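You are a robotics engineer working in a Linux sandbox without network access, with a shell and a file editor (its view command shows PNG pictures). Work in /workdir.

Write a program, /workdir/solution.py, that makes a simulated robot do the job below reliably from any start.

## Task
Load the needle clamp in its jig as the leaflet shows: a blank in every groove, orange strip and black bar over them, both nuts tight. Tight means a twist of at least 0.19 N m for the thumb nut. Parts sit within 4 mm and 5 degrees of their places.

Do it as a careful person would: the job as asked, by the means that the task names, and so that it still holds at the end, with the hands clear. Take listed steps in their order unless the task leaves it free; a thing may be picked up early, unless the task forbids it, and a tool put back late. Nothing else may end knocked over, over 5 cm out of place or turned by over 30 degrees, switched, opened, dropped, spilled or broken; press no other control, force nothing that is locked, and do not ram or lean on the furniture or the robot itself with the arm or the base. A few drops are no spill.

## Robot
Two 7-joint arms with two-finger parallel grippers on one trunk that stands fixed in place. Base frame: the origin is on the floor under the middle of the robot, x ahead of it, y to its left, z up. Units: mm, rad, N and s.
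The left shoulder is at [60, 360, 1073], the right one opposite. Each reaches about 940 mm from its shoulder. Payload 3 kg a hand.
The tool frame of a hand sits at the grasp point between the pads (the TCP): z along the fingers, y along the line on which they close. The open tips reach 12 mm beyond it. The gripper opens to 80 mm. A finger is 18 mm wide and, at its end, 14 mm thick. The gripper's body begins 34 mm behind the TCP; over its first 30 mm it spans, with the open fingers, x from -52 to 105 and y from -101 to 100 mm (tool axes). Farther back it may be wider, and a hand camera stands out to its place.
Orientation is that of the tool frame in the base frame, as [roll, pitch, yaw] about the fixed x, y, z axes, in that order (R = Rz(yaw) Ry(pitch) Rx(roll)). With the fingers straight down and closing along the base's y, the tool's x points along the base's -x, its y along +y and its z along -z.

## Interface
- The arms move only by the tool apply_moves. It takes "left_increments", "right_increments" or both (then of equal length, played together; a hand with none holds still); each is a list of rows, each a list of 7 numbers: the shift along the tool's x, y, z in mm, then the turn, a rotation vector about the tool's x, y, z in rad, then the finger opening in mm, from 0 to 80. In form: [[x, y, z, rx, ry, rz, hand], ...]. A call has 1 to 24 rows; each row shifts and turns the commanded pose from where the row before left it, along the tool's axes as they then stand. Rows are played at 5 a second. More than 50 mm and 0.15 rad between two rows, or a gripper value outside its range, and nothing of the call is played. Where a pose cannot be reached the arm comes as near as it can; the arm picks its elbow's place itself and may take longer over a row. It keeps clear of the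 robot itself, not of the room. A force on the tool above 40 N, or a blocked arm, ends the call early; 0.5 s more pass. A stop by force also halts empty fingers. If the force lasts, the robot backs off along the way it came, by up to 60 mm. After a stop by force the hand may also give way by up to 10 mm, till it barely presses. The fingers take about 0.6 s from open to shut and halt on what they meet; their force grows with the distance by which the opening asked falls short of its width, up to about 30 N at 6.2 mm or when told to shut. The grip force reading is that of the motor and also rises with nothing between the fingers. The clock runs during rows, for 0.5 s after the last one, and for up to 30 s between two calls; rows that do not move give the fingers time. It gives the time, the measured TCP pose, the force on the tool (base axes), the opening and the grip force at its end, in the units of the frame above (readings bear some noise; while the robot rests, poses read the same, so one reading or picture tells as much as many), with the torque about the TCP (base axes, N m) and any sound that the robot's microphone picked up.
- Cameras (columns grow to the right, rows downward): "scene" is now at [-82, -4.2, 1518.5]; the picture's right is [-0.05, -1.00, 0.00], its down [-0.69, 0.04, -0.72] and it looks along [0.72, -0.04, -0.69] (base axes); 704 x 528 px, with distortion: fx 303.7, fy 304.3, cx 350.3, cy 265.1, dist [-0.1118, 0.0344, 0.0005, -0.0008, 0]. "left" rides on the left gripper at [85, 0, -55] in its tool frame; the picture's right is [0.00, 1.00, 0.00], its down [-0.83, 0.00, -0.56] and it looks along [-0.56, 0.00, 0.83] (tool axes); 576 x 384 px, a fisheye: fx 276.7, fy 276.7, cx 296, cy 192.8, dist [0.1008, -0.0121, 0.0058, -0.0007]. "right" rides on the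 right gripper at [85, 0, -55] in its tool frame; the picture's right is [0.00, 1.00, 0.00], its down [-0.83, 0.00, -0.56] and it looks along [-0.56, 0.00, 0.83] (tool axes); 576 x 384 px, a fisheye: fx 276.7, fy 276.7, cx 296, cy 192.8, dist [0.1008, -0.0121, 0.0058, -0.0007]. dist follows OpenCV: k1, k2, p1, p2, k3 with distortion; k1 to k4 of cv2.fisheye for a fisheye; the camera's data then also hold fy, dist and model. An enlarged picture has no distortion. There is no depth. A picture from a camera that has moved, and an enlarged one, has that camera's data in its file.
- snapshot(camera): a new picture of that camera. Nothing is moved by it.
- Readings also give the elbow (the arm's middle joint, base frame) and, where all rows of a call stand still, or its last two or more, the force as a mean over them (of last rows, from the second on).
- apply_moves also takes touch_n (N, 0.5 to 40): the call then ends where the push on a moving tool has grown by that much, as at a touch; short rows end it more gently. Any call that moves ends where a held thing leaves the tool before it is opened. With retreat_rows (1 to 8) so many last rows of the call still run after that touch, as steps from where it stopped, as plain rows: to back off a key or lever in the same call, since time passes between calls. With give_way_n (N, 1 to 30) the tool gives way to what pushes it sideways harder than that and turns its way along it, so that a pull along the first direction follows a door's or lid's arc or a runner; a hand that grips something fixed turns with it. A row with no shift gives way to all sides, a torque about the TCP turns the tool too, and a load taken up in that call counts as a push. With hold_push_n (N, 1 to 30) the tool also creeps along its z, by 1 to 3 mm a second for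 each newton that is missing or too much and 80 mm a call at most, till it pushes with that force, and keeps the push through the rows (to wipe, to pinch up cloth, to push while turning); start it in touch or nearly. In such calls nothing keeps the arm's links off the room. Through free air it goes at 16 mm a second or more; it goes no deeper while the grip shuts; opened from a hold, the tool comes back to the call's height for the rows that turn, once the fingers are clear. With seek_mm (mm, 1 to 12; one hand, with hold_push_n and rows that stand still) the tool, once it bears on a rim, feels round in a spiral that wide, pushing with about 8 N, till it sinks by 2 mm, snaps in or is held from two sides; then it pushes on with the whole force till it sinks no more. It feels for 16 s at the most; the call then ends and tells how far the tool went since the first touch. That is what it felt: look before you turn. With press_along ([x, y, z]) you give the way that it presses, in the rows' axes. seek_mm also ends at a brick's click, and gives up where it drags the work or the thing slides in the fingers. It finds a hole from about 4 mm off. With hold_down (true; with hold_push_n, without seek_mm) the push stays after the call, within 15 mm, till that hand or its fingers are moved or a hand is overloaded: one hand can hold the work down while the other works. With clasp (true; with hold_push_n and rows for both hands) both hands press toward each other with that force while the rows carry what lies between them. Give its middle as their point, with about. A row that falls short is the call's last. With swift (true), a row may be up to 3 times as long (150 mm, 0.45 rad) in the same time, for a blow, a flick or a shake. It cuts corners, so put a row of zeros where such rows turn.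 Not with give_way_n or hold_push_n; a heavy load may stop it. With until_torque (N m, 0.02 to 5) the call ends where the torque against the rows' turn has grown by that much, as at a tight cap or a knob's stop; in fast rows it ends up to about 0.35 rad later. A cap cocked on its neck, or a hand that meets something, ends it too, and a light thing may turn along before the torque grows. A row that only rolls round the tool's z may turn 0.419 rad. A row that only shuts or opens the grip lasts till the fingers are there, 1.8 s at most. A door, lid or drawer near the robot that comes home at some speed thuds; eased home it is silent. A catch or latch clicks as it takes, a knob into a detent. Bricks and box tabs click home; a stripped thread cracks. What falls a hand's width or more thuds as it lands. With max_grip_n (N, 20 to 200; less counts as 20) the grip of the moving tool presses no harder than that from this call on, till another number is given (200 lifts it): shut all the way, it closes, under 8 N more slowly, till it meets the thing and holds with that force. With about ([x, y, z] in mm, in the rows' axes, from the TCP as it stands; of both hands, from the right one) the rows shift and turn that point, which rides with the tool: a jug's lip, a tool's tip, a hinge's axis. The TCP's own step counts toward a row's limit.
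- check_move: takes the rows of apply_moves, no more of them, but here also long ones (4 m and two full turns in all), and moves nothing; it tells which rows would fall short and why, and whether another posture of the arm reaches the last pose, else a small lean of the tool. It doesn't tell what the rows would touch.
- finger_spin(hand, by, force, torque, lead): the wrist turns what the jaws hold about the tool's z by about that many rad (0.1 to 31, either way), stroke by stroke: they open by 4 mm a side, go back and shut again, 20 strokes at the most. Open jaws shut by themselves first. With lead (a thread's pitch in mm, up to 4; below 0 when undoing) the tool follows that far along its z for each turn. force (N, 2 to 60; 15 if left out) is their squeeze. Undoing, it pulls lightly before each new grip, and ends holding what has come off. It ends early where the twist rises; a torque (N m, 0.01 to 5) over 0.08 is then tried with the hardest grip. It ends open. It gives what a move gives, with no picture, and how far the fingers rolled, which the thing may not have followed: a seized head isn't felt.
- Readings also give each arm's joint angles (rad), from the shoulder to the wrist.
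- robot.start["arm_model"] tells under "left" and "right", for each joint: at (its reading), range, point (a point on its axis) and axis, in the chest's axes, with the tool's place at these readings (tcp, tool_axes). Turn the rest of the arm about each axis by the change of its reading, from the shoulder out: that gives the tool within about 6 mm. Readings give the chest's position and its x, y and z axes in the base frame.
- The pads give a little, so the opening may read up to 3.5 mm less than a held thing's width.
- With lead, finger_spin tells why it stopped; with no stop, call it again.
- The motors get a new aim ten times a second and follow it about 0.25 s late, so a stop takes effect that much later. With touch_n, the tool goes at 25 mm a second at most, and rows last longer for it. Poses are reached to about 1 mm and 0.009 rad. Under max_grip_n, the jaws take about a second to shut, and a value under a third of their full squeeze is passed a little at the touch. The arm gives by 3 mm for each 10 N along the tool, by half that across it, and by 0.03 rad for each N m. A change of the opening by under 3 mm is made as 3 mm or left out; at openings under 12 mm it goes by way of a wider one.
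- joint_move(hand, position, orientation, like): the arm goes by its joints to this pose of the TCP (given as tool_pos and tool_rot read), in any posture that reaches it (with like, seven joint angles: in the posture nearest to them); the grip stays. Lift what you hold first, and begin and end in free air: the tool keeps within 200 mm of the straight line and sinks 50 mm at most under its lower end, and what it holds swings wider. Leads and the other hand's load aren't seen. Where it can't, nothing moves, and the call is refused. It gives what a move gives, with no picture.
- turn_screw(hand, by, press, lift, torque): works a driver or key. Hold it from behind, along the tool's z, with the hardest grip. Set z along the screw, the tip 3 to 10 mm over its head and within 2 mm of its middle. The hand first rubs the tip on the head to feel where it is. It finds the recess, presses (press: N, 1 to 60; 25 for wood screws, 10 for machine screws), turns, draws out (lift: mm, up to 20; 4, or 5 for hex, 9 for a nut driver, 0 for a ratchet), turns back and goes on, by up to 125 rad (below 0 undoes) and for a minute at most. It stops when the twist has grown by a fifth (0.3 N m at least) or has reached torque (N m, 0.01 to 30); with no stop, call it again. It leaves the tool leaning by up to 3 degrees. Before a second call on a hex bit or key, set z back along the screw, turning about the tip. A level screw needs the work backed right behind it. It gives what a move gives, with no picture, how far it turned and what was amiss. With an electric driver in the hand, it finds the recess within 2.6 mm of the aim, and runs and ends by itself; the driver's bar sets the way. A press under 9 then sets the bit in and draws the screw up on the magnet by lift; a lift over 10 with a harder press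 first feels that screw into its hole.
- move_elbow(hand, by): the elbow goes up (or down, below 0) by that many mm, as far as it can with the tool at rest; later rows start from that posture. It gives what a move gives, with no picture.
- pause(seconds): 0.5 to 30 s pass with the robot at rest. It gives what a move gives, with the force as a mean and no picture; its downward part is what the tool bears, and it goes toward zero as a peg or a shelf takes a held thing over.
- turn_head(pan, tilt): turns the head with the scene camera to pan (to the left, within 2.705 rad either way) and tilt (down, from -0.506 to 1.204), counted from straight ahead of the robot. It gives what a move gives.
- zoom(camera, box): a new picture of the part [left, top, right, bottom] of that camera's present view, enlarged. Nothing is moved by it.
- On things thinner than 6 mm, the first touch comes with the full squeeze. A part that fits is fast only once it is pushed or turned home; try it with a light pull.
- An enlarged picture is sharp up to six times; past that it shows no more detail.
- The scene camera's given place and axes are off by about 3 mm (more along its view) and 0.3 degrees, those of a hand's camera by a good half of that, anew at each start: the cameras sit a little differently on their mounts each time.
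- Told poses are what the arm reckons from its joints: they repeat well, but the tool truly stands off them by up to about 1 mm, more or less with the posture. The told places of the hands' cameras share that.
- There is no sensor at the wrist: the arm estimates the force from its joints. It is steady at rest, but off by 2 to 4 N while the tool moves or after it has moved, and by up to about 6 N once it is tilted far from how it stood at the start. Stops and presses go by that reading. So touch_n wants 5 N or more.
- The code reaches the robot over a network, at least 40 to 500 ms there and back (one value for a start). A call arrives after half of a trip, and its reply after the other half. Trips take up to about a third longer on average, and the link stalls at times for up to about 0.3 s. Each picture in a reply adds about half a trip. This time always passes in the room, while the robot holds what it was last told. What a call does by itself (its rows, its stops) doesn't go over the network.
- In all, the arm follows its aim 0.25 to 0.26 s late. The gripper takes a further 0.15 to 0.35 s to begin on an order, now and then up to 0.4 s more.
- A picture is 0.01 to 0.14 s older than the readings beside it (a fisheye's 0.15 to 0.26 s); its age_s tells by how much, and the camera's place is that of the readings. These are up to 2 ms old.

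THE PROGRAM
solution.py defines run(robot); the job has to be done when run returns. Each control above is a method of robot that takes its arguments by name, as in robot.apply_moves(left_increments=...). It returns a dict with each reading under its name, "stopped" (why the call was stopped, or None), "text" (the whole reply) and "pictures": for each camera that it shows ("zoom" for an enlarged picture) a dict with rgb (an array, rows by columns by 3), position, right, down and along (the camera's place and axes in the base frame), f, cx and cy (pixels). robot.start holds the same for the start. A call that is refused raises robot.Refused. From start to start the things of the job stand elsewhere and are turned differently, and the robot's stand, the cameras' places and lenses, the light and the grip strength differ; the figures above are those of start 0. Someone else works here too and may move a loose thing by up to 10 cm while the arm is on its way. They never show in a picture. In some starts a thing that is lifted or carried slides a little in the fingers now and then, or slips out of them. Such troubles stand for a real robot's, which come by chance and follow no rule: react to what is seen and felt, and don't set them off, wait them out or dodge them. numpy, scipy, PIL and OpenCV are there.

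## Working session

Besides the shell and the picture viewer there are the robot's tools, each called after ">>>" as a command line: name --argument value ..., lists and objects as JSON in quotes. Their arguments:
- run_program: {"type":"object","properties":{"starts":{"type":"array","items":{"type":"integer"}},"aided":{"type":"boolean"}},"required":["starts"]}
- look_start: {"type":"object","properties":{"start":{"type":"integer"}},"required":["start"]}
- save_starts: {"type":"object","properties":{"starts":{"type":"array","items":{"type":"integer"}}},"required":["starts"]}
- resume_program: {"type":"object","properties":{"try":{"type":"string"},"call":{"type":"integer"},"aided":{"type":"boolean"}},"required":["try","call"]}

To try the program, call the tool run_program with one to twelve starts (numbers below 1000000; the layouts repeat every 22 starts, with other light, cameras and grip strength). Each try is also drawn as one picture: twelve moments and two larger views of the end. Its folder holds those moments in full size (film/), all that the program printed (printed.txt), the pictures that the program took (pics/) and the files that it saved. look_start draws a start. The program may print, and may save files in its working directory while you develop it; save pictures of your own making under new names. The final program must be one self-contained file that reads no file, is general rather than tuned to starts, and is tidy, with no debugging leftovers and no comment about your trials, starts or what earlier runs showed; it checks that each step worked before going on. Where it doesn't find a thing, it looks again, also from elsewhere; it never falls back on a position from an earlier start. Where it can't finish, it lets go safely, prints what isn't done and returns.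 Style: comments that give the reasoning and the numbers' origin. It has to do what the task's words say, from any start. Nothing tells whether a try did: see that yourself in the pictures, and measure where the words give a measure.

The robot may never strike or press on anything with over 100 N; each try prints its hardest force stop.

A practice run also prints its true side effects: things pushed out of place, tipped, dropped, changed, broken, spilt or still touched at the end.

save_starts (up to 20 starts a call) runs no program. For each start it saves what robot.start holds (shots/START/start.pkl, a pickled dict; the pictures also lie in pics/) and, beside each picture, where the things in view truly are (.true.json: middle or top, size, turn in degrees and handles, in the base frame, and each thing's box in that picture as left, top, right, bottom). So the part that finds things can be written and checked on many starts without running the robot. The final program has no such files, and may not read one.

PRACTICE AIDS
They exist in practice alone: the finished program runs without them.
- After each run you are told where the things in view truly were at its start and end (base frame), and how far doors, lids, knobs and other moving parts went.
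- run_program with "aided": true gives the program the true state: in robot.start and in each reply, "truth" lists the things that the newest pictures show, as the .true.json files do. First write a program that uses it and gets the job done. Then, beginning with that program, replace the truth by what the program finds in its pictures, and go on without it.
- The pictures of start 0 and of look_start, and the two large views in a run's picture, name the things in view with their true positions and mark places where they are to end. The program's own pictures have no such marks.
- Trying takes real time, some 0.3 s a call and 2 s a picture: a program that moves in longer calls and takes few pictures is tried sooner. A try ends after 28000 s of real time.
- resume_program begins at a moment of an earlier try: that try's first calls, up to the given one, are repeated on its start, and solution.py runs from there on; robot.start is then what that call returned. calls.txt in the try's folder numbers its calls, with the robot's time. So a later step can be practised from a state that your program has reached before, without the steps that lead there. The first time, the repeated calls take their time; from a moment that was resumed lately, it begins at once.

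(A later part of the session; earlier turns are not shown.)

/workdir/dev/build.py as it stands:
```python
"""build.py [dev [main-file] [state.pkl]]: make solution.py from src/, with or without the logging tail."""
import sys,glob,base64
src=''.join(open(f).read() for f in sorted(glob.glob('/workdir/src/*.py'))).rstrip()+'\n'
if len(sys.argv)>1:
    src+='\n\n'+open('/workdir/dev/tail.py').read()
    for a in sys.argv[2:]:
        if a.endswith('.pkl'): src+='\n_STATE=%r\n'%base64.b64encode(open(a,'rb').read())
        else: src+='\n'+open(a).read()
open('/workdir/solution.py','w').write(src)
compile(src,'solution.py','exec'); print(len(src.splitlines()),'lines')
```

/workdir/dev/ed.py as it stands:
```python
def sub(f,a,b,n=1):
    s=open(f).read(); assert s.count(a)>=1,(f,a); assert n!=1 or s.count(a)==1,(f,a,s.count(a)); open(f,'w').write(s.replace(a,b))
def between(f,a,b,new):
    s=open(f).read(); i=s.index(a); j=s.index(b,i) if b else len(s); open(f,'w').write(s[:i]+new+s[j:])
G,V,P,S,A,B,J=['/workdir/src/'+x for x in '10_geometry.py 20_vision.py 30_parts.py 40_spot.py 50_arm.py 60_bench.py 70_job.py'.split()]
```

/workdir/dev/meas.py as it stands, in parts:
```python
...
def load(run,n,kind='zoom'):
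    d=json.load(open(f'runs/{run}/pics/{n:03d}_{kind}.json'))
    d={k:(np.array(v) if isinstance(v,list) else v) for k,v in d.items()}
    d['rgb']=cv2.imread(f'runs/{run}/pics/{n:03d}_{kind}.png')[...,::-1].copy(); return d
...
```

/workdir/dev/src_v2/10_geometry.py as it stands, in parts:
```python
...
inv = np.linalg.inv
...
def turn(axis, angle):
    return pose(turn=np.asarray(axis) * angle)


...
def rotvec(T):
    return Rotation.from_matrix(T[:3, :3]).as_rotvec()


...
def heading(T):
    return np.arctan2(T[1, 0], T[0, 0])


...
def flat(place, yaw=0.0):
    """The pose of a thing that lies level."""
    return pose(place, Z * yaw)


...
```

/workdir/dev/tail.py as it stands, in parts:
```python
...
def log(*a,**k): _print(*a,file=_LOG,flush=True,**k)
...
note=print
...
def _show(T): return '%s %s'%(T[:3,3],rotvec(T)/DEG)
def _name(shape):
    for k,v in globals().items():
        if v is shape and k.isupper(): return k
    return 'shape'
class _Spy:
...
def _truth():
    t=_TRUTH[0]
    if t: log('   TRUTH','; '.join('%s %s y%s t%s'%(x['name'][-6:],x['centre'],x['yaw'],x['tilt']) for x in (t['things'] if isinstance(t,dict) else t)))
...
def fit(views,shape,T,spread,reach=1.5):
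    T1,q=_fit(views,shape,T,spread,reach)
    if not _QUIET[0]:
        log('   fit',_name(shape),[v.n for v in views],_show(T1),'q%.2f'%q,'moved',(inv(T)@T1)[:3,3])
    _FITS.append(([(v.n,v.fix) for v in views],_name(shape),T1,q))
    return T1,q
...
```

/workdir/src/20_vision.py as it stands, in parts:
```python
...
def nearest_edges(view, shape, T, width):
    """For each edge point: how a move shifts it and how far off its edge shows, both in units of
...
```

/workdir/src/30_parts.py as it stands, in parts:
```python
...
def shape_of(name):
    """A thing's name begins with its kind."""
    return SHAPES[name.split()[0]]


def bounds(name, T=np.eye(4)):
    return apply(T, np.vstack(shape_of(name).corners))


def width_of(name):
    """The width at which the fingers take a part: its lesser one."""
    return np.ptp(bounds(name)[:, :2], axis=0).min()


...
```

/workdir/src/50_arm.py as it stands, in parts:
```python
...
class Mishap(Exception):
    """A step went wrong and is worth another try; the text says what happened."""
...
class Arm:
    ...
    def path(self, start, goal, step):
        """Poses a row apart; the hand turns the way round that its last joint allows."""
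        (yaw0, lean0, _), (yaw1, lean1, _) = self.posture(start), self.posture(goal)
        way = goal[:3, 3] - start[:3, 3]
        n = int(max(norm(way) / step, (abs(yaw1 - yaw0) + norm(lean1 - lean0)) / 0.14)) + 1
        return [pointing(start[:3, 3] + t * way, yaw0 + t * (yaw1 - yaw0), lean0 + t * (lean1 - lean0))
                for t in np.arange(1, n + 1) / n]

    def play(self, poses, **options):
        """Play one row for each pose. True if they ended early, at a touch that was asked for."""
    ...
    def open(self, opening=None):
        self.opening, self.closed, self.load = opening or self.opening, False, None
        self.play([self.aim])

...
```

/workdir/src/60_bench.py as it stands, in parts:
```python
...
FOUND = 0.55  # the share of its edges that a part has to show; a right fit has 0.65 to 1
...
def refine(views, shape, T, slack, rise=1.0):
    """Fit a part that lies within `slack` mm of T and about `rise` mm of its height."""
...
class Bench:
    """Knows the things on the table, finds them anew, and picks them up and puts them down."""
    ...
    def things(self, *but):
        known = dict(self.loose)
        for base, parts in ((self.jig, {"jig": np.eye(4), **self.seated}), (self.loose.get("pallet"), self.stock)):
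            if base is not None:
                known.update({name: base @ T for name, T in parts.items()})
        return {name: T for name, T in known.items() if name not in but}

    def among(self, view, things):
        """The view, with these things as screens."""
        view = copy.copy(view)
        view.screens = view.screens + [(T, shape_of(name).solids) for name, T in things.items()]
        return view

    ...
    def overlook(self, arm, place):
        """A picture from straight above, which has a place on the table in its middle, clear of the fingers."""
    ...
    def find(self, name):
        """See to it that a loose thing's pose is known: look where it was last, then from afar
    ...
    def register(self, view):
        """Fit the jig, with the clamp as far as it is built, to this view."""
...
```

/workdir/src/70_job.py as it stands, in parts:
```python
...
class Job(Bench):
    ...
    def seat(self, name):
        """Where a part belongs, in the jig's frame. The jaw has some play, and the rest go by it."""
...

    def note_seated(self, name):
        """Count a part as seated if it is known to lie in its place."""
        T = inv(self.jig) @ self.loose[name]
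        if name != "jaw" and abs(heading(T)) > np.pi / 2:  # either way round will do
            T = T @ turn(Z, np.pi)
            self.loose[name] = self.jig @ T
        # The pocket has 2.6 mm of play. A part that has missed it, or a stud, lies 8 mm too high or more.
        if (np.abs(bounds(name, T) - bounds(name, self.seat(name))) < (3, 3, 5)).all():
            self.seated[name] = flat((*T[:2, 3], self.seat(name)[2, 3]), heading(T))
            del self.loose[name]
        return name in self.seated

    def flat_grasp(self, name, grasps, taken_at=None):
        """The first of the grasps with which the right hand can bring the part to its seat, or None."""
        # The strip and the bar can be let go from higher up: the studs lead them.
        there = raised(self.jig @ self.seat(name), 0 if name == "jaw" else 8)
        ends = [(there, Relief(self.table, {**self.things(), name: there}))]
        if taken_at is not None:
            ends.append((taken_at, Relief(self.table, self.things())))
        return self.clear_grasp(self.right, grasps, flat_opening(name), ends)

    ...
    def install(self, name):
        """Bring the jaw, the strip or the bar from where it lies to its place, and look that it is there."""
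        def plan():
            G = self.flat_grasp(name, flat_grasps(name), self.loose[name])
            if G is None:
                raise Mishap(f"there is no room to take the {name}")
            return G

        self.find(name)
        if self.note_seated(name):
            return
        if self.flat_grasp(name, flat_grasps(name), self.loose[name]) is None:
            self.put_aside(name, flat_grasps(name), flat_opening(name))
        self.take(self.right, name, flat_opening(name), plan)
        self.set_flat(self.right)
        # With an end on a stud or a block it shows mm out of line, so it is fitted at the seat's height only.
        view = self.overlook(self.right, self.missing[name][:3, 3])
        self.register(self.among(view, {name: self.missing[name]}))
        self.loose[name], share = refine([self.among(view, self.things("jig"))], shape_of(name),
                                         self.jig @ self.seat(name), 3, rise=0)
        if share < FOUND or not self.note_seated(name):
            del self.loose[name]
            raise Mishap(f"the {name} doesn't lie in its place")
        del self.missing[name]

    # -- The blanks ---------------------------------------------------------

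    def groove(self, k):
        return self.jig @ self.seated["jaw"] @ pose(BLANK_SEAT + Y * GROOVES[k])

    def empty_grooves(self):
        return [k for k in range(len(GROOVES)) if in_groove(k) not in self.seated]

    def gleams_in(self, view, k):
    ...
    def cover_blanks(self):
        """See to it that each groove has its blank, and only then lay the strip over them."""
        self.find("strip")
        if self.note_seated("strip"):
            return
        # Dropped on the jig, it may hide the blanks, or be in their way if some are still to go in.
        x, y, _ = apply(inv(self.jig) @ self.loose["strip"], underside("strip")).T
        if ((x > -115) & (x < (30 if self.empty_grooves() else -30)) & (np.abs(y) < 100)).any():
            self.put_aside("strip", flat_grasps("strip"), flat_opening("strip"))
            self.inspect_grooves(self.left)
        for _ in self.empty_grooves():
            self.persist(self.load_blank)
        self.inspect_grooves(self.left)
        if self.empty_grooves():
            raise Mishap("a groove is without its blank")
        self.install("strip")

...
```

View /workdir/pics/m.png

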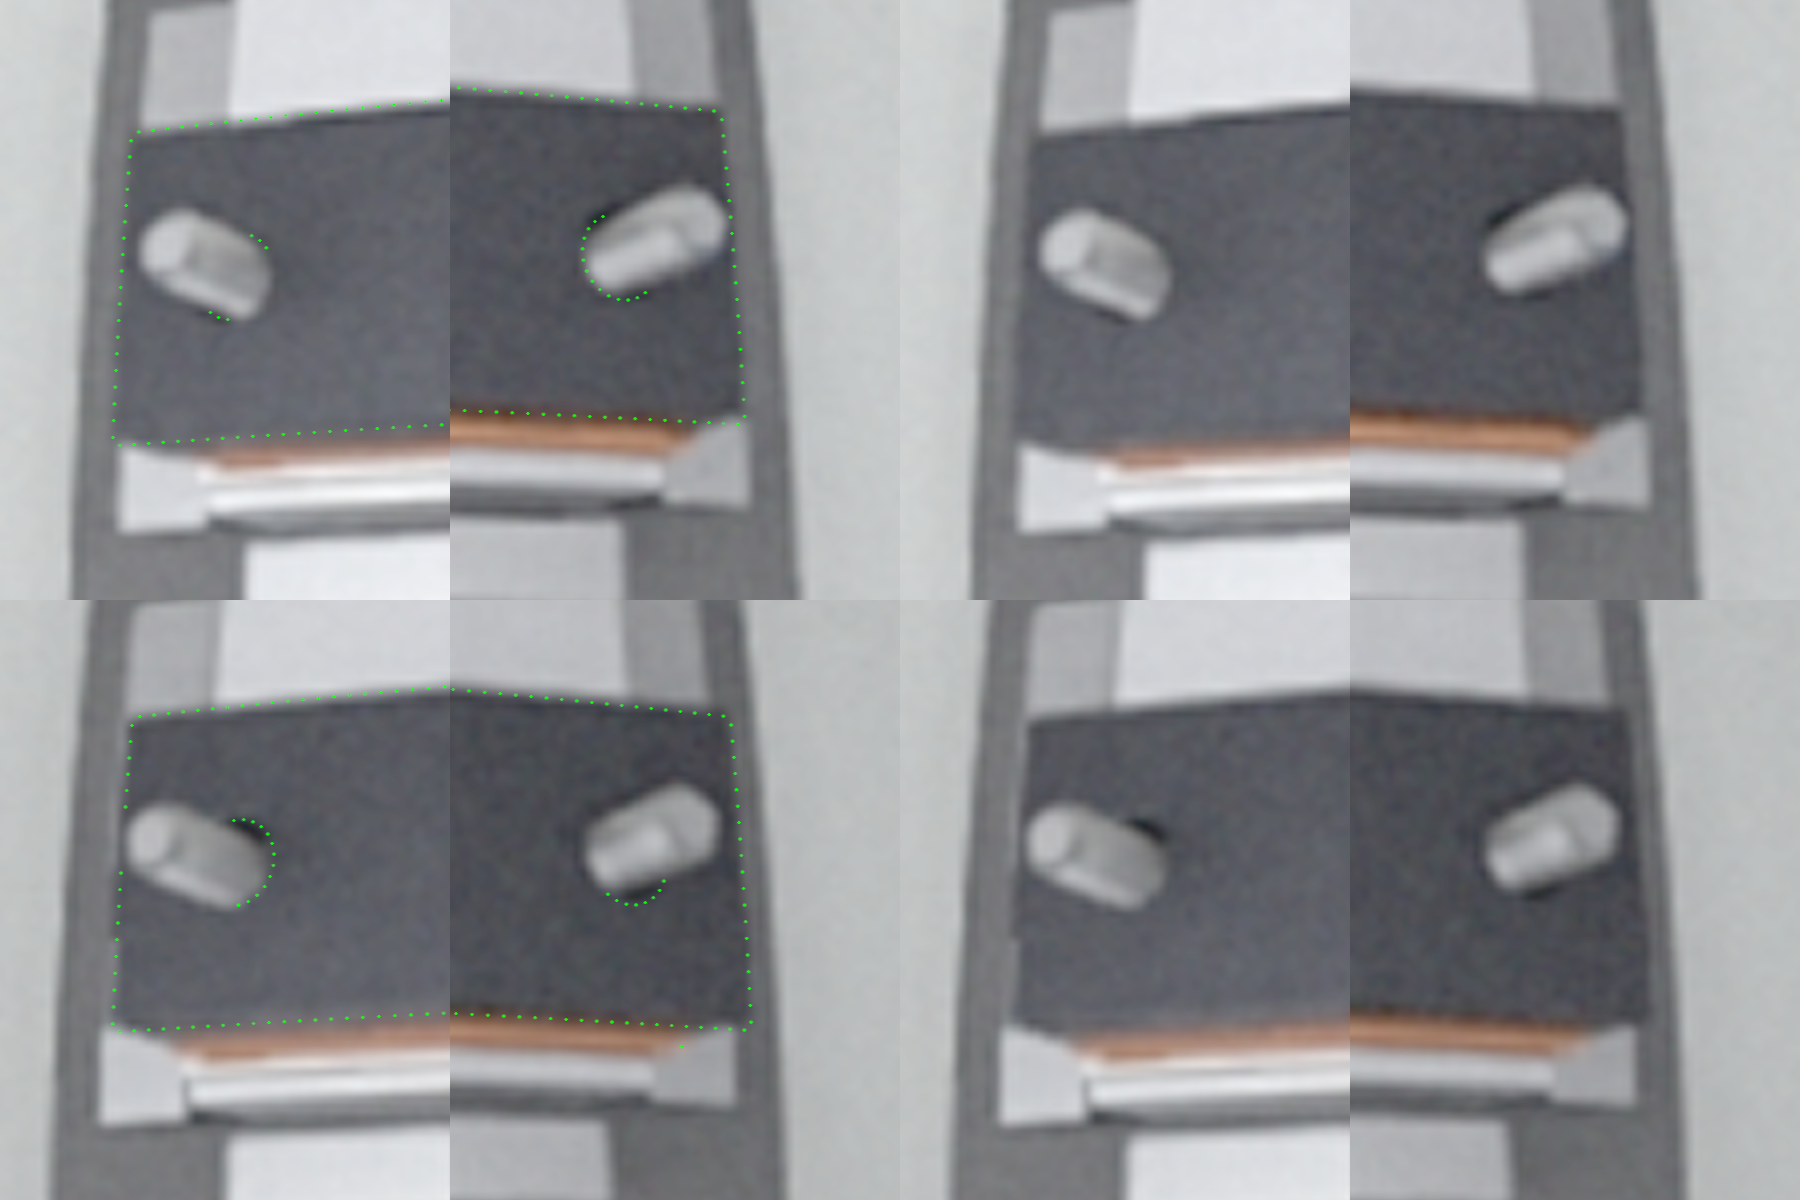

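```bash
cd /workdir && cat > /tmp/e1.py <<'EOF'
exec(open('dev/ed.py').read())
between(J,'''        # With an end on a stud or a block it shows mm out of line''','''    # -- The blanks''','''        if not self.sits(name):
            raise Mishap(f"the {name} doesn't lie in its place")
        del self.missing[name]

''')
sub(J,'''    def flat_grasp(self, name, grasps, taken_at=None):''','''    def sits(self, name):
        """Look whether a part lies in its place. With an end on a stud or a block, it shows mm out of line."""
        view = self.overlook(self.right, (self.jig @ self.seat(name))[:3, 3])
        self.register(self.among(view, {name: self.jig @ self.seat(name)}))
        # At this height it can't be off along its length, and the bar's ends hardly show against the jig.
        shape = copy.copy(shape_of(name))
        shape.ends = None
        T, share = refine([self.among(view, self.things("jig"))], shape, self.jig @ self.seat(name), 3, rise=0)
        return share > FOUND and self.note_seated(name, T)

    def flat_grasp(self, name, grasps, taken_at=None):''')
between(J,'''    def note_seated(self, name):''','''    def sits''','''    def note_seated(self, name, T):
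        """Count a part as seated if this pose of it is in its place."""
        T = inv(self.jig) @ T
        # The pocket has 2.6 mm of play. A part that has missed it, or a stud, lies 8 mm too high or more.
        if (np.abs(bounds(name, T) - bounds(name, self.seat(name))) < (3, 3, 5)).all():
            self.seated[name] = flat((*T[:2, 3], self.seat(name)[2, 3]), heading(T))
            self.loose.pop(name, None)
        return name in self.seated

    def is_seated(self, name):
        """Find a part, and tell if it lies in its place."""
        self.find(name)
        if name != "jaw" and abs(heading(inv(self.jig) @ self.loose[name])) > np.pi / 2:  # either way round will do
            self.loose[name] = self.loose[name] @ turn(Z, np.pi)
        return self.note_seated(name, self.loose[name])

''')
sub(J,'''        self.find(name)
        if self.note_seated(name):
            return
        if self.flat_grasp''','''        if self.is_seated(name):
            return
        if self.flat_grasp''')
sub(J,'''        self.find("strip")
        if self.note_seated("strip"):
''','''        if self.is_seated("strip"):
''')
sub('dev/tail.py',"""        log('   fit',_name(shape),[v.n for v in views],_show(T1),'q%.2f'%q,'moved',(inv(T)@T1)[:3,3])""",
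"""        _,g,_,e=map(np.concatenate,zip(*[nearest_edges(v,shape,T1,0.3) for v in views]))
        log('   fit',_name(shape),[v.n for v in views],_show(T1),'q%.2f'%q,'moved',(inv(T)@T1)[:3,3],' '.join('%d:%.2f'%((e==s).sum(),(abs(g[e==s])<1).mean()) for s in(-1,0,1) if (e==s).any()))""")
sub('dev/tail.py',"""        if v is shape and k.isupper(): return k
""","""        if isinstance(v,Shape) and v.points is shape.points and k.isupper(): return k
""")
EOF
python /tmp/e1.py
cat > dev/m_chaos.py <<'EOF'
_KINDS={'jaw':0.7,'strip':0.7,'bar':0.7,'blank':0.5,'nut':0.5}
_rng=[None]; _DROP={}; _route=Bench.route
def _chaos_route(self,arm,goal):
    if _rng[0] is None:
        _rng[0]=r=np.random.default_rng(int(self.left.lens['cx']*1000+self.right.lens['f']*7777)%2**31)
        for k,p in _KINDS.items():
            if r.random()<p: _DROP[k]=[int(r.integers({'blank':10,'nut':4}.get(k,1))),r.random()]
        note('drops',{k:(v[0],round(v[1],2)) for k,v in _DROP.items()})
    kind=arm.load and arm.load.split()[0]
    if kind in _DROP:
        _DROP[kind][0]-=1
        if _DROP[kind][0]<0:
            frac=_DROP.pop(kind)[1]
            def move(*goals):
                del arm.move
                poses=[arm.aim]
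                for g in goals: poses+=arm.path(poses[-1],g,45)+[g]
                poses=poses[1:]; k=int(frac*len(poses)); poses+=[poses[-1]]*3
                name=arm.load
                while k>20: arm.play(poses[:20]); poses=poses[20:]; k-=20
                a=max(k-2,0); poses=poses[:k+3]
                steps=[inv(p)@q for p,q in zip([arm.aim]+poses,poses)]
                rows=[[*map(float,(*d[:3,3],*rotvec(d),0 if i<a else width_of(name)+9))] for i,d in enumerate(steps)]
                arm.reply=arm.robot.apply_moves(**{arm.side+'_increments':rows}); arm.aim=arm.pose
                note('dropped',name,'near',poses[k][:3,3].round())
                arm.play([arm.aim])
                raise Mishap('it stuck')
            arm.move=move
    return _route(self,arm,goal)
Bench.route=_chaos_route
_fi=Bench.find_in
def _find_in(self,arm,view,name):
    r=_fi(self,arm,view,name)
    if _N[0]>30: _truth()
    return r
Bench.find_in=_find_in
EOF
python dev/build.py dev dev/m_chaos.py; grep -n "def _truth" -A3 dev/tail.py
```

```text
1868 lines
33:def _truth():
34-    t=_TRUTH[0]
35-    if t: log('   TRUTH','; '.join('%s %s y%s t%s'%(x['name'][-6:],x['centre'],x['yaw'],x['tilt']) for x in (t['things'] if isinstance(t,dict) else t)))
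36-_vinit=View.__init__
```

>>> run_program --starts '[44,45,46,48,49,50,54,55]' --aided true

```text
start 44: the program ran to its end; ended at 1209 s after 482 calls; force stops 0; side effects: none; picture: runs/025_start44/film.png
truly, at the start (base frame, mm): grooved clamp jaw middle [639.0, -316.0, 761.0], turned -78.0 degrees; needle blank middle [709.0, 307.0, 762.0], turned -90.0 degrees; needle blank middle [710.0, 289.0, 762.0], turned -90.0 degrees; needle blank middle [711.0, 271.0, 762.0], turned -90.0 degrees; needle blank middle [708.0, 253.0, 762.0], turned -90.0 degrees; needle blank middle [709.0, 235.0, 762.0], turned -90.0 degrees; needle blank middle [710.0, 217.0, 762.0], turned -90.0 degrees; needle blank middle [708.0, 199.0, 762.0], turned -90.0 degrees; needle blank middle [709.0, 181.0, 762.0], turned -90.0 degrees; needle blank middle [710.0, 163.0, 762.0], turned -90.0 degrees; needle blank middle [708.0, 145.0, 762.0], turned -90.0 degrees; pressure strip middle [748.0, -381.0, 763.0], turned -95.0 degrees; clamp bar middle [807.0, -386.0, 765.0], turned -95.0 degrees; thumb nut middle [877.0, -288.0, 746.0], turned -110.0 degrees; thumb nut middle [899.0, -339.0, 746.0], turned -83.0 degrees; strip rest middle [778.0, -384.0, 750.0], turned -95.0 degrees
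truly, at the end (base frame, mm): grooved clamp jaw middle [816.0, -49.0, 771.0], turned -90.0 degrees; needle blank middle [777.0, -131.0, 764.0], turned -90.0 degrees; needle blank middle [777.0, -113.0, 764.0], turned -90.0 degrees; needle blank middle [777.0, -95.0, 764.0], turned -90.0 degrees; needle blank middle [777.0, -77.0, 764.0], turned -90.0 degrees; needle blank middle [777.0, -59.0, 764.0], turned -90.0 degrees; needle blank middle [777.0, -41.0, 764.0], turned -90.0 degrees; needle blank middle [778.0, -23.0, 764.0], turned -90.0 degrees; needle blank middle [777.0, -5.0, 764.0], turned -90.0 degrees; needle blank middle [778.0, 13.0, 764.0], turned -90.0 degrees; needle blank middle [776.0, 31.0, 764.0], turned -90.0 degrees; pressure strip middle [808.0, -50.0, 768.0], turned -90.0 degrees; clamp bar middle [808.0, -49.0, 776.0], turned -90.0 degrees; thumb nut middle [807.0, -159.0, 787.0], turned -127.0 degrees; thumb nut middle [807.0, 61.0, 787.0], turned -91.0 degrees; blank pallet middle [709.0, 226.0, 752.0], turned -90.0 degrees
#0 drops {'strip': (0, 0.36), 'bar': (0, 0.82), 'nut': (2, 0.65)}
#189 dropped strip near [ 772. -241.  819.]
#190 Mishap: the strip slipped out of the right hand.
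#233 dropped bar near [808. -33. 818.]
#234 Mishap: the bar slipped out of the right hand.
#310 dropped nut 0 near [ 740. -115.  821.]
#311 Mishap: the nut 0 slipped out of the right hand.
#482 The clamp is loaded. The nuts took 0.32 and 0.31 N m.

start 45: the program ran to its end; ended at 696 s after 373 calls; force stops 0; side effects: none; picture: runs/025_start45/film.png
truly, at the start (base frame, mm): grooved clamp jaw middle [623.0, -386.0, 761.0], turned -93.0 degrees; needle blank middle [672.0, 339.0, 762.0], turned -64.0 degrees; needle blank middle [681.0, 323.0, 762.0], turned -64.0 degrees; needle blank middle [690.0, 307.0, 762.0], turned -64.0 degrees; needle blank middle [696.0, 290.0, 762.0], turned -64.0 degrees; needle blank middle [705.0, 275.0, 762.0], turned -64.0 degrees; needle blank middle [714.0, 259.0, 762.0], turned -64.0 degrees; needle blank middle [720.0, 242.0, 762.0], turned -64.0 degrees; needle blank middle [729.0, 226.0, 762.0], turned -64.0 degrees; needle blank middle [738.0, 211.0, 762.0], turned -64.0 degrees; needle blank middle [744.0, 194.0, 762.0], turned -64.0 degrees; pressure strip middle [718.0, -319.0, 763.0], turned -85.0 degrees; clamp bar middle [778.0, -314.0, 765.0], turned -85.0 degrees; thumb nut middle [851.0, -274.0, 746.0], turned -97.0 degrees; thumb nut middle [907.0, -269.0, 746.0], turned -80.0 degrees; blank pallet middle [709.0, 267.0, 752.0], turned -64.0 degrees
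truly, at the end (base frame, mm): grooved clamp jaw middle [816.0, -50.0, 771.0], turned -90.0 degrees; needle blank middle [777.0, -131.0, 763.0], turned -90.0 degrees; needle blank middle [775.0, -113.0, 763.0], turned -90.0 degrees; needle blank middle [776.0, -95.0, 763.0], turned -90.0 degrees; needle blank middle [776.0, -77.0, 763.0], turned -90.0 degrees; needle blank middle [776.0, -59.0, 763.0], turned -90.0 degrees; needle blank middle [777.0, -41.0, 763.0], turned -90.0 degrees; needle blank middle [777.0, -23.0, 763.0], turned -90.0 degrees; needle blank middle [776.0, -5.0, 763.0], turned -90.0 degrees; needle blank middle [777.0, 13.0, 763.0], turned 90.0 degrees; needle blank middle [776.0, 31.0, 763.0], turned -90.0 degrees; pressure strip middle [808.0, -50.0, 768.0], turned -90.0 degrees; clamp bar middle [808.0, -49.0, 776.0], turned -90.0 degrees; thumb nut middle [651.0, -87.0, 753.0], turned -99.0 degrees; thumb nut middle [638.0, -114.0, 746.0], turned -80.0 degrees; blank pallet middle [709.0, 268.0, 752.0], turned -64.0 degrees
#0 drops {'strip': (0, 0.36), 'bar': (0, 0.82), 'nut': (2, 0.65)}
#197 dropped strip near [ 757. -189.  815.]
#198 Mishap: the strip slipped out of the right hand.
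#241 dropped bar near [808. -35. 815.]
#242 Mishap: the bar slipped out of the right hand.
#300 dropped nut 0 near [ 741. -115.  820.]
#301 Mishap: the nut 0 slipped out of the right hand.
#371 Stopped: the nut 0 is nowhere to be seen.
#373 Not done: nut 0 is not in place; nut 1 is not in place; nut 0 is not tight; nut 1 is not tight.

start 46: the program ran to its end; ended at 720 s after 373 calls; force stops 0; side effects: none; picture: runs/025_start46/film.png
truly, at the start (base frame, mm): grooved clamp jaw middle [613.0, -396.0, 761.0], turned -79.0 degrees; needle blank middle [799.0, 318.0, 762.0], turned -88.0 degrees; needle blank middle [800.0, 300.0, 762.0], turned -88.0 degrees; needle blank middle [802.0, 282.0, 762.0], turned -88.0 degrees; needle blank middle [801.0, 264.0, 762.0], turned -88.0 degrees; needle blank middle [802.0, 246.0, 762.0], turned -88.0 degrees; needle blank middle [804.0, 228.0, 762.0], turned -88.0 degrees; needle blank middle [803.0, 210.0, 762.0], turned -88.0 degrees; needle blank middle [805.0, 192.0, 762.0], turned -88.0 degrees; needle blank middle [806.0, 174.0, 762.0], turned -88.0 degrees; needle blank middle [805.0, 156.0, 762.0], turned -88.0 degrees; pressure strip middle [734.0, -316.0, 763.0], turned -94.0 degrees; clamp bar middle [794.0, -320.0, 765.0], turned -94.0 degrees; thumb nut middle [904.0, -159.0, 746.0], turned -104.0 degrees; thumb nut middle [902.0, -345.0, 746.0], turned -92.0 degrees; blank pallet middle [803.0, 237.0, 752.0], turned -88.0 degrees
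truly, at the end (base frame, mm): grooved clamp jaw middle [816.0, -50.0, 771.0], turned -90.0 degrees; needle blank middle [776.0, -132.0, 763.0], turned 90.0 degrees; needle blank middle [776.0, -113.0, 763.0], turned -91.0 degrees; needle blank middle [777.0, -95.0, 763.0], turned -90.0 degrees; needle blank middle [776.0, -77.0, 763.0], turned -90.0 degrees; needle blank middle [775.0, -59.0, 763.0], turned -90.0 degrees; needle blank middle [777.0, -41.0, 763.0], turned 90.0 degrees; needle blank middle [776.0, -23.0, 763.0], turned -90.0 degrees; needle blank middle [777.0, -5.0, 763.0], turned -90.0 degrees; needle blank middle [776.0, 13.0, 763.0], turned -90.0 degrees; needle blank middle [776.0, 31.0, 763.0], turned -90.0 degrees; pressure strip middle [807.0, -50.0, 768.0], turned -90.0 degrees; clamp bar middle [807.0, -51.0, 776.0], turned -90.0 degrees; thumb nut middle [671.0, -62.0, 753.0], turned -93.0 degrees; thumb nut middle [637.0, -114.0, 746.0], turned -92.0 degrees; strip rest middle [764.0, -318.0, 750.0], turned -94.0 degrees
#0 drops {'strip': (0, 0.36), 'bar': (0, 0.82), 'nut': (2, 0.65)}
#194 dropped strip near [ 767. -188.  818.]
#195 Mishap: the strip slipped out of the right hand.
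#238 dropped bar near [809. -35. 817.]
#239 Mishap: the bar slipped out of the right hand.
#299 dropped nut 0 near [ 740. -115.  821.]
#300 Mishap: the nut 0 slipped out of the right hand.
#371 Stopped: the nut 0 is nowhere to be seen.
#373 Not done: nut 0 is not in place; nut 1 is not in place; nut 0 is not tight; nut 1 is not tight.

start 48: the program ran to its end; ended at 637 s after 275 calls; force stops 0; side effects: none; picture: runs/025_start48/film.png
truly, at the start (base frame, mm): grooved clamp jaw middle [632.0, -376.0, 761.0], turned -102.0 degrees; needle blank middle [753.0, 361.0, 762.0], turned -98.0 degrees; needle blank middle [751.0, 343.0, 762.0], turned -98.0 degrees; needle blank middle [750.0, 325.0, 762.0], turned -98.0 degrees; needle blank middle [745.0, 307.0, 762.0], turned -98.0 degrees; needle blank middle [743.0, 289.0, 762.0], turned -98.0 degrees; needle blank middle [742.0, 271.0, 762.0], turned -98.0 degrees; needle blank middle [737.0, 254.0, 762.0], turned -98.0 degrees; needle blank middle [736.0, 236.0, 762.0], turned -98.0 degrees; needle blank middle [734.0, 218.0, 762.0], turned -98.0 degrees; needle blank middle [730.0, 200.0, 762.0], turned -98.0 degrees; pressure strip middle [737.0, -356.0, 763.0], turned -86.0 degrees; clamp bar middle [797.0, -352.0, 765.0], turned -86.0 degrees; thumb nut middle [929.0, -276.0, 746.0], turned -104.0 degrees; thumb nut middle [879.0, -311.0, 746.0], turned -79.0 degrees; blank pallet middle [742.0, 280.0, 752.0], turned -98.0 degrees
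truly, at the end (base frame, mm): grooved clamp jaw middle [816.0, -50.0, 771.0], turned -90.0 degrees; needle blank middle [778.0, -131.0, 764.0], turned -90.0 degrees; needle blank middle [777.0, -112.0, 764.0], turned -90.0 degrees; needle blank middle [777.0, -95.0, 764.0], turned -90.0 degrees; needle blank middle [778.0, -77.0, 764.0], turned -90.0 degrees; needle blank middle [776.0, -59.0, 764.0], turned -90.0 degrees; needle blank middle [777.0, -41.0, 764.0], turned -90.0 degrees; needle blank middle [777.0, -23.0, 764.0], turned -90.0 degrees; needle blank middle [777.0, -4.0, 764.0], turned -90.0 degrees; needle blank middle [777.0, 13.0, 764.0], turned -90.0 degrees; needle blank middle [776.0, 31.0, 764.0], turned -90.0 degrees; pressure strip middle [749.0, -298.0, 762.0], turned -77.0 degrees; clamp bar middle [789.0, -349.0, 765.0], turned -79.0 degrees; thumb nut middle [929.0, -276.0, 746.0], turned -104.0 degrees; thumb nut middle [879.0, -311.0, 746.0], turned -79.0 degrees; blank pallet middle [742.0, 280.0, 752.0], turned -98.0 degrees
#0 drops {'strip': (0, 0.36), 'bar': (0, 0.82), 'nut': (2, 0.65)}
#192 dropped strip near [ 763. -227.  816.]
#193 Mishap: the strip slipped out of the right hand.
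#214 Mishap: the fingers met something on their way to the strip.
#228 Mishap: the fingers met something on their way to the strip.
#242 Mishap: the fingers met something on their way to the strip.
#256 Mishap: the fingers met something on their way to the strip.
#272 Mishap: the fingers didn't get the strip.
#272 Stopped: the fingers didn't get the strip.
#275 Not done: strip is not in place; bar is not in place; nut 0 is not in place; nut 1 is not in place; nut 0 is not tight; nut 1 is not tight.

start 49: the program ran to its end; ended at 544 s after 248 calls; force stops 1, the hardest at 40 N; side effects: none; picture: runs/025_start49/film.png
truly, at the start (base frame, mm): grooved clamp jaw middle [643.0, -288.0, 761.0], turned -91.0 degrees; needle blank middle [639.0, 316.0, 762.0], turned -58.0 degrees; needle blank middle [649.0, 301.0, 762.0], turned -58.0 degrees; needle blank middle [660.0, 287.0, 762.0], turned -58.0 degrees; needle blank middle [668.0, 270.0, 762.0], turned -58.0 degrees; needle blank middle [678.0, 255.0, 762.0], turned -58.0 degrees; needle blank middle [689.0, 241.0, 762.0], turned -58.0 degrees; needle blank middle [696.0, 224.0, 762.0], turned -58.0 degrees; needle blank middle [707.0, 210.0, 762.0], turned -58.0 degrees; needle blank middle [717.0, 195.0, 762.0], turned -58.0 degrees; needle blank middle [725.0, 179.0, 762.0], turned -58.0 degrees; pressure strip middle [735.0, -354.0, 763.0], turned -77.0 degrees; clamp bar middle [794.0, -341.0, 765.0], turned -77.0 degrees; thumb nut middle [904.0, -280.0, 746.0], turned -64.0 degrees; thumb nut middle [925.0, -372.0, 746.0], turned -78.0 degrees; blank pallet middle [683.0, 248.0, 752.0], turned -58.0 degrees
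truly, at the end (base frame, mm): grooved clamp jaw middle [816.0, -50.0, 771.0], turned -90.0 degrees; needle blank middle [777.0, -131.0, 764.0], turned -90.0 degrees; needle blank middle [777.0, -113.0, 764.0], turned -90.0 degrees; needle blank middle [777.0, -95.0, 764.0], turned -90.0 degrees; needle blank middle [776.0, -76.0, 764.0], turned -90.0 degrees; needle blank middle [775.0, -59.0, 764.0], turned -90.0 degrees; needle blank middle [776.0, -41.0, 764.0], turned -90.0 degrees; needle blank middle [776.0, -22.0, 764.0], turned 90.0 degrees; needle blank middle [777.0, -5.0, 764.0], turned -90.0 degrees; needle blank middle [775.0, 13.0, 764.0], turned -90.0 degrees; needle blank middle [776.0, 31.0, 764.0], turned -90.0 degrees; pressure strip middle [763.0, -303.0, 763.0], turned -81.0 degrees; clamp bar middle [801.0, -341.0, 765.0], turned -84.0 degrees; thumb nut middle [904.0, -280.0, 746.0], turned -64.0 degrees; thumb nut middle [925.0, -372.0, 746.0], turned -78.0 degrees; blank pallet middle [683.0, 248.0, 752.0], turned -58.0 degrees
#0 drops {'strip': (0, 0.36), 'bar': (0, 0.82), 'nut': (2, 0.65)}
#191 dropped strip near [ 765. -209.  816.]
#192 Mishap: the strip slipped out of the right hand.
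#215 Mishap: the fingers didn't get the strip.
#216 right stopped in row 1 (right hand): the force on the tool passed its limit at 40 N (the readings are from after the stop); the commanded pose is now the me
#216 Mishap: the right hand didn't get where it was sent (stopped in row 1 (right hand): the force on the tool passed its limit at 40 N (the readings are from after the stop); the commanded pose is now the measured one).
#227 Mishap: the strip is not where it was.
#242 Mishap: there is no room to take the strip.
#246 Mishap: there is no room to take the strip.
#246 Stopped: there is no room to take the strip.
#248 Not done: strip is not in place; bar is not in place; nut 0 is not in place; nut 1 is not in place; nut 0 is not tight; nut 1 is not tight.

start 50: the program ran to its end; ended at 1350 s after 477 calls; force stops 0; side effects: none; picture: runs/025_start50/film.png
truly, at the start (base frame, mm): grooved clamp jaw middle [654.0, -393.0, 761.0], turned -86.0 degrees; needle blank middle [800.0, 351.0, 762.0], turned -107.0 degrees; needle blank middle [796.0, 334.0, 762.0], turned -107.0 degrees; needle blank middle [792.0, 316.0, 762.0], turned -107.0 degrees; needle blank middle [785.0, 299.0, 762.0], turned -107.0 degrees; needle blank middle [781.0, 282.0, 762.0], turned -107.0 degrees; needle blank middle [776.0, 264.0, 762.0], turned -107.0 degrees; needle blank middle [769.0, 248.0, 762.0], turned -107.0 degrees; needle blank middle [765.0, 230.0, 762.0], turned -107.0 degrees; needle blank middle [761.0, 213.0, 762.0], turned -107.0 degrees; needle blank middle [754.0, 196.0, 762.0], turned -107.0 degrees; pressure strip middle [756.0, -337.0, 763.0], turned -91.0 degrees; clamp bar middle [815.0, -338.0, 765.0], turned -91.0 degrees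; thumb nut middle [936.0, -271.0, 746.0], turned -96.0 degrees; thumb nut middle [910.0, -333.0, 746.0], turned -93.0 degrees; strip rest middle [785.0, -337.0, 750.0], turned -91.0 degrees
truly, at the end (base frame, mm): grooved clamp jaw middle [816.0, -50.0, 771.0], turned -90.0 degrees; needle blank middle [777.0, -131.0, 764.0], turned -90.0 degrees; needle blank middle [777.0, -112.0, 764.0], turned -90.0 degrees; needle blank middle [777.0, -95.0, 764.0], turned -90.0 degrees; needle blank middle [777.0, -77.0, 764.0], turned -90.0 degrees; needle blank middle [777.0, -59.0, 764.0], turned -90.0 degrees; needle blank middle [776.0, -41.0, 764.0], turned -90.0 degrees; needle blank middle [777.0, -23.0, 764.0], turned -90.0 degrees; needle blank middle [776.0, -5.0, 764.0], turned -90.0 degrees; needle blank middle [776.0, 13.0, 764.0], turned -90.0 degrees; needle blank middle [776.0, 32.0, 764.0], turned -90.0 degrees; pressure strip middle [808.0, -49.0, 768.0], turned -90.0 degrees; clamp bar middle [807.0, -49.0, 776.0], turned -90.0 degrees; thumb nut middle [807.0, -160.0, 787.0], turned -131.0 degrees; thumb nut middle [807.0, 60.0, 787.0], turned -118.0 degrees; blank pallet middle [778.0, 273.0, 752.0], turned -107.0 degrees
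#0 drops {'strip': (0, 0.36), 'bar': (0, 0.82), 'nut': (2, 0.65)}
#195 dropped strip near [ 778. -198.  816.]
#196 Mishap: the strip slipped out of the right hand.
#239 dropped bar near [808. -35. 818.]
#240 Mishap: the bar slipped out of the right hand.
#301 dropped nut 0 near [ 740. -116.  820.]
#302 Mishap: the nut 0 slipped out of the right hand.
#477 The clamp is loaded. The nuts took 0.25 and 0.27 N m.

start 54: the program ran to its end; ended at 572 s after 276 calls; force stops 0; side effects: none; picture: runs/025_start54/film.png
truly, at the start (base frame, mm): grooved clamp jaw middle [635.0, -396.0, 761.0], turned -106.0 degrees; needle blank middle [811.0, 368.0, 762.0], turned -112.0 degrees; needle blank middle [805.0, 351.0, 762.0], turned -112.0 degrees; needle blank middle [799.0, 334.0, 762.0], turned -112.0 degrees; needle blank middle [790.0, 318.0, 762.0], turned -112.0 degrees; needle blank middle [784.0, 301.0, 762.0], turned -112.0 degrees; needle blank middle [778.0, 284.0, 762.0], turned -112.0 degrees; needle blank middle [770.0, 268.0, 762.0], turned -112.0 degrees; needle blank middle [764.0, 251.0, 762.0], turned -112.0 degrees; needle blank middle [758.0, 234.0, 762.0], turned -112.0 degrees; needle blank middle [749.0, 218.0, 762.0], turned -112.0 degrees; pressure strip middle [742.0, -381.0, 763.0], turned -90.0 degrees; clamp bar middle [802.0, -381.0, 765.0], turned -90.0 degrees; thumb nut middle [870.0, -276.0, 746.0], turned -95.0 degrees; thumb nut middle [881.0, -348.0, 746.0], turned -75.0 degrees; blank pallet middle [781.0, 293.0, 752.0], turned -112.0 degrees
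truly, at the end (base frame, mm): grooved clamp jaw middle [816.0, -50.0, 771.0], turned -90.0 degrees; needle blank middle [776.0, -131.0, 764.0], turned -90.0 degrees; needle blank middle [776.0, -113.0, 764.0], turned -90.0 degrees; needle blank middle [776.0, -95.0, 764.0], turned -90.0 degrees; needle blank middle [777.0, -78.0, 764.0], turned -90.0 degrees; needle blank middle [776.0, -59.0, 764.0], turned -90.0 degrees; needle blank middle [776.0, -42.0, 764.0], turned 90.0 degrees; needle blank middle [776.0, -24.0, 764.0], turned -90.0 degrees; needle blank middle [776.0, -5.0, 764.0], turned 90.0 degrees; needle blank middle [775.0, 13.0, 764.0], turned -90.0 degrees; needle blank middle [776.0, 31.0, 764.0], turned -90.0 degrees; pressure strip middle [755.0, -329.0, 761.0], turned -92.0 degrees; clamp bar middle [802.0, -381.0, 765.0], turned -90.0 degrees; thumb nut middle [870.0, -276.0, 746.0], turned -95.0 degrees; thumb nut middle [881.0, -348.0, 746.0], turned -75.0 degrees; strip rest middle [772.0, -381.0, 750.0], turned -90.0 degrees
#0 drops {'strip': (0, 0.36), 'bar': (0, 0.82), 'nut': (2, 0.65)}
#195 dropped strip near [ 767. -241.  816.]
#196 Mishap: the strip slipped out of the right hand.
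#217 Mishap: the fingers met something on their way to the strip.
#231 Mishap: the fingers met something on their way to the strip.
#245 Mishap: the fingers met something on their way to the strip.
#260 Mishap: the fingers met something on their way to the strip.
#274 Mishap: the fingers met something on their way to the strip.
#274 Stopped: the fingers met something on their way to the strip.
#276 Not done: strip is not in place; bar is not in place; nut 0 is not in place; nut 1 is not in place; nut 0 is not tight; nut 1 is not tight.

start 55: the program ran to its end; ended at 436 s after 225 calls; force stops 0; side effects: none; picture: runs/025_start55/film.png
truly, at the start (base frame, mm): grooved clamp jaw middle [616.0, -376.0, 761.0], turned -85.0 degrees; needle blank middle [767.0, 324.0, 762.0], turned -98.0 degrees; needle blank middle [765.0, 306.0, 762.0], turned -98.0 degrees; needle blank middle [764.0, 288.0, 762.0], turned -98.0 degrees; needle blank middle [760.0, 270.0, 762.0], turned -98.0 degrees; needle blank middle [758.0, 252.0, 762.0], turned -98.0 degrees; needle blank middle [757.0, 234.0, 762.0], turned -98.0 degrees; needle blank middle [752.0, 217.0, 762.0], turned -98.0 degrees; needle blank middle [751.0, 199.0, 762.0], turned -98.0 degrees; needle blank middle [750.0, 181.0, 762.0], turned -98.0 degrees; needle blank middle [745.0, 163.0, 762.0], turned -98.0 degrees; pressure strip middle [733.0, -400.0, 763.0], turned -75.0 degrees; clamp bar middle [791.0, -384.0, 765.0], turned -75.0 degrees; thumb nut middle [902.0, -191.0, 746.0], turned -116.0 degrees; thumb nut middle [876.0, -321.0, 746.0], turned -79.0 degrees; blank pallet middle [757.0, 243.0, 752.0], turned -98.0 degrees
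truly, at the end (base frame, mm): grooved clamp jaw middle [816.0, -50.0, 771.0], turned -90.0 degrees; needle blank middle [776.0, -131.0, 764.0], turned -90.0 degrees; needle blank middle [776.0, -113.0, 764.0], turned -90.0 degrees; needle blank middle [777.0, -95.0, 764.0], turned -90.0 degrees; needle blank middle [776.0, -77.0, 764.0], turned -90.0 degrees; needle blank middle [776.0, -59.0, 764.0], turned -90.0 degrees; needle blank middle [775.0, -42.0, 764.0], turned -90.0 degrees; needle blank middle [776.0, -23.0, 764.0], turned -90.0 degrees; needle blank middle [776.0, -5.0, 764.0], turned -90.0 degrees; needle blank middle [776.0, 13.0, 764.0], turned -90.0 degrees; needle blank middle [775.0, 31.0, 764.0], turned -90.0 degrees; pressure strip middle [747.0, -339.0, 765.0], turned -78.0 degrees; clamp bar middle [791.0, -384.0, 765.0], turned -75.0 degrees; thumb nut middle [902.0, -191.0, 746.0], turned -116.0 degrees; thumb nut middle [876.0, -321.0, 746.0], turned -79.0 degrees; strip rest middle [762.0, -392.0, 750.0], turned -75.0 degrees
#0 drops {'strip': (0, 0.36), 'bar': (0, 0.82), 'nut': (2, 0.65)}
#189 dropped strip near [ 763. -228.  817.]
#190 Mishap: the strip slipped out of the right hand.
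#207 Mishap: there is no room to take the strip.
#211 Mishap: there is no room to take the strip.
#215 Mishap: there is no room to take the strip.
#219 Mishap: there is no room to take the strip.
#223 Mishap: there is no room to take the strip.
#223 Stopped: there is no room to take the strip.
#225 Not done: strip is not in place; bar is not in place; nut 0 is not in place; nut 1 is not in place; nut 0 is not tight; nut 1 is not tight.
```

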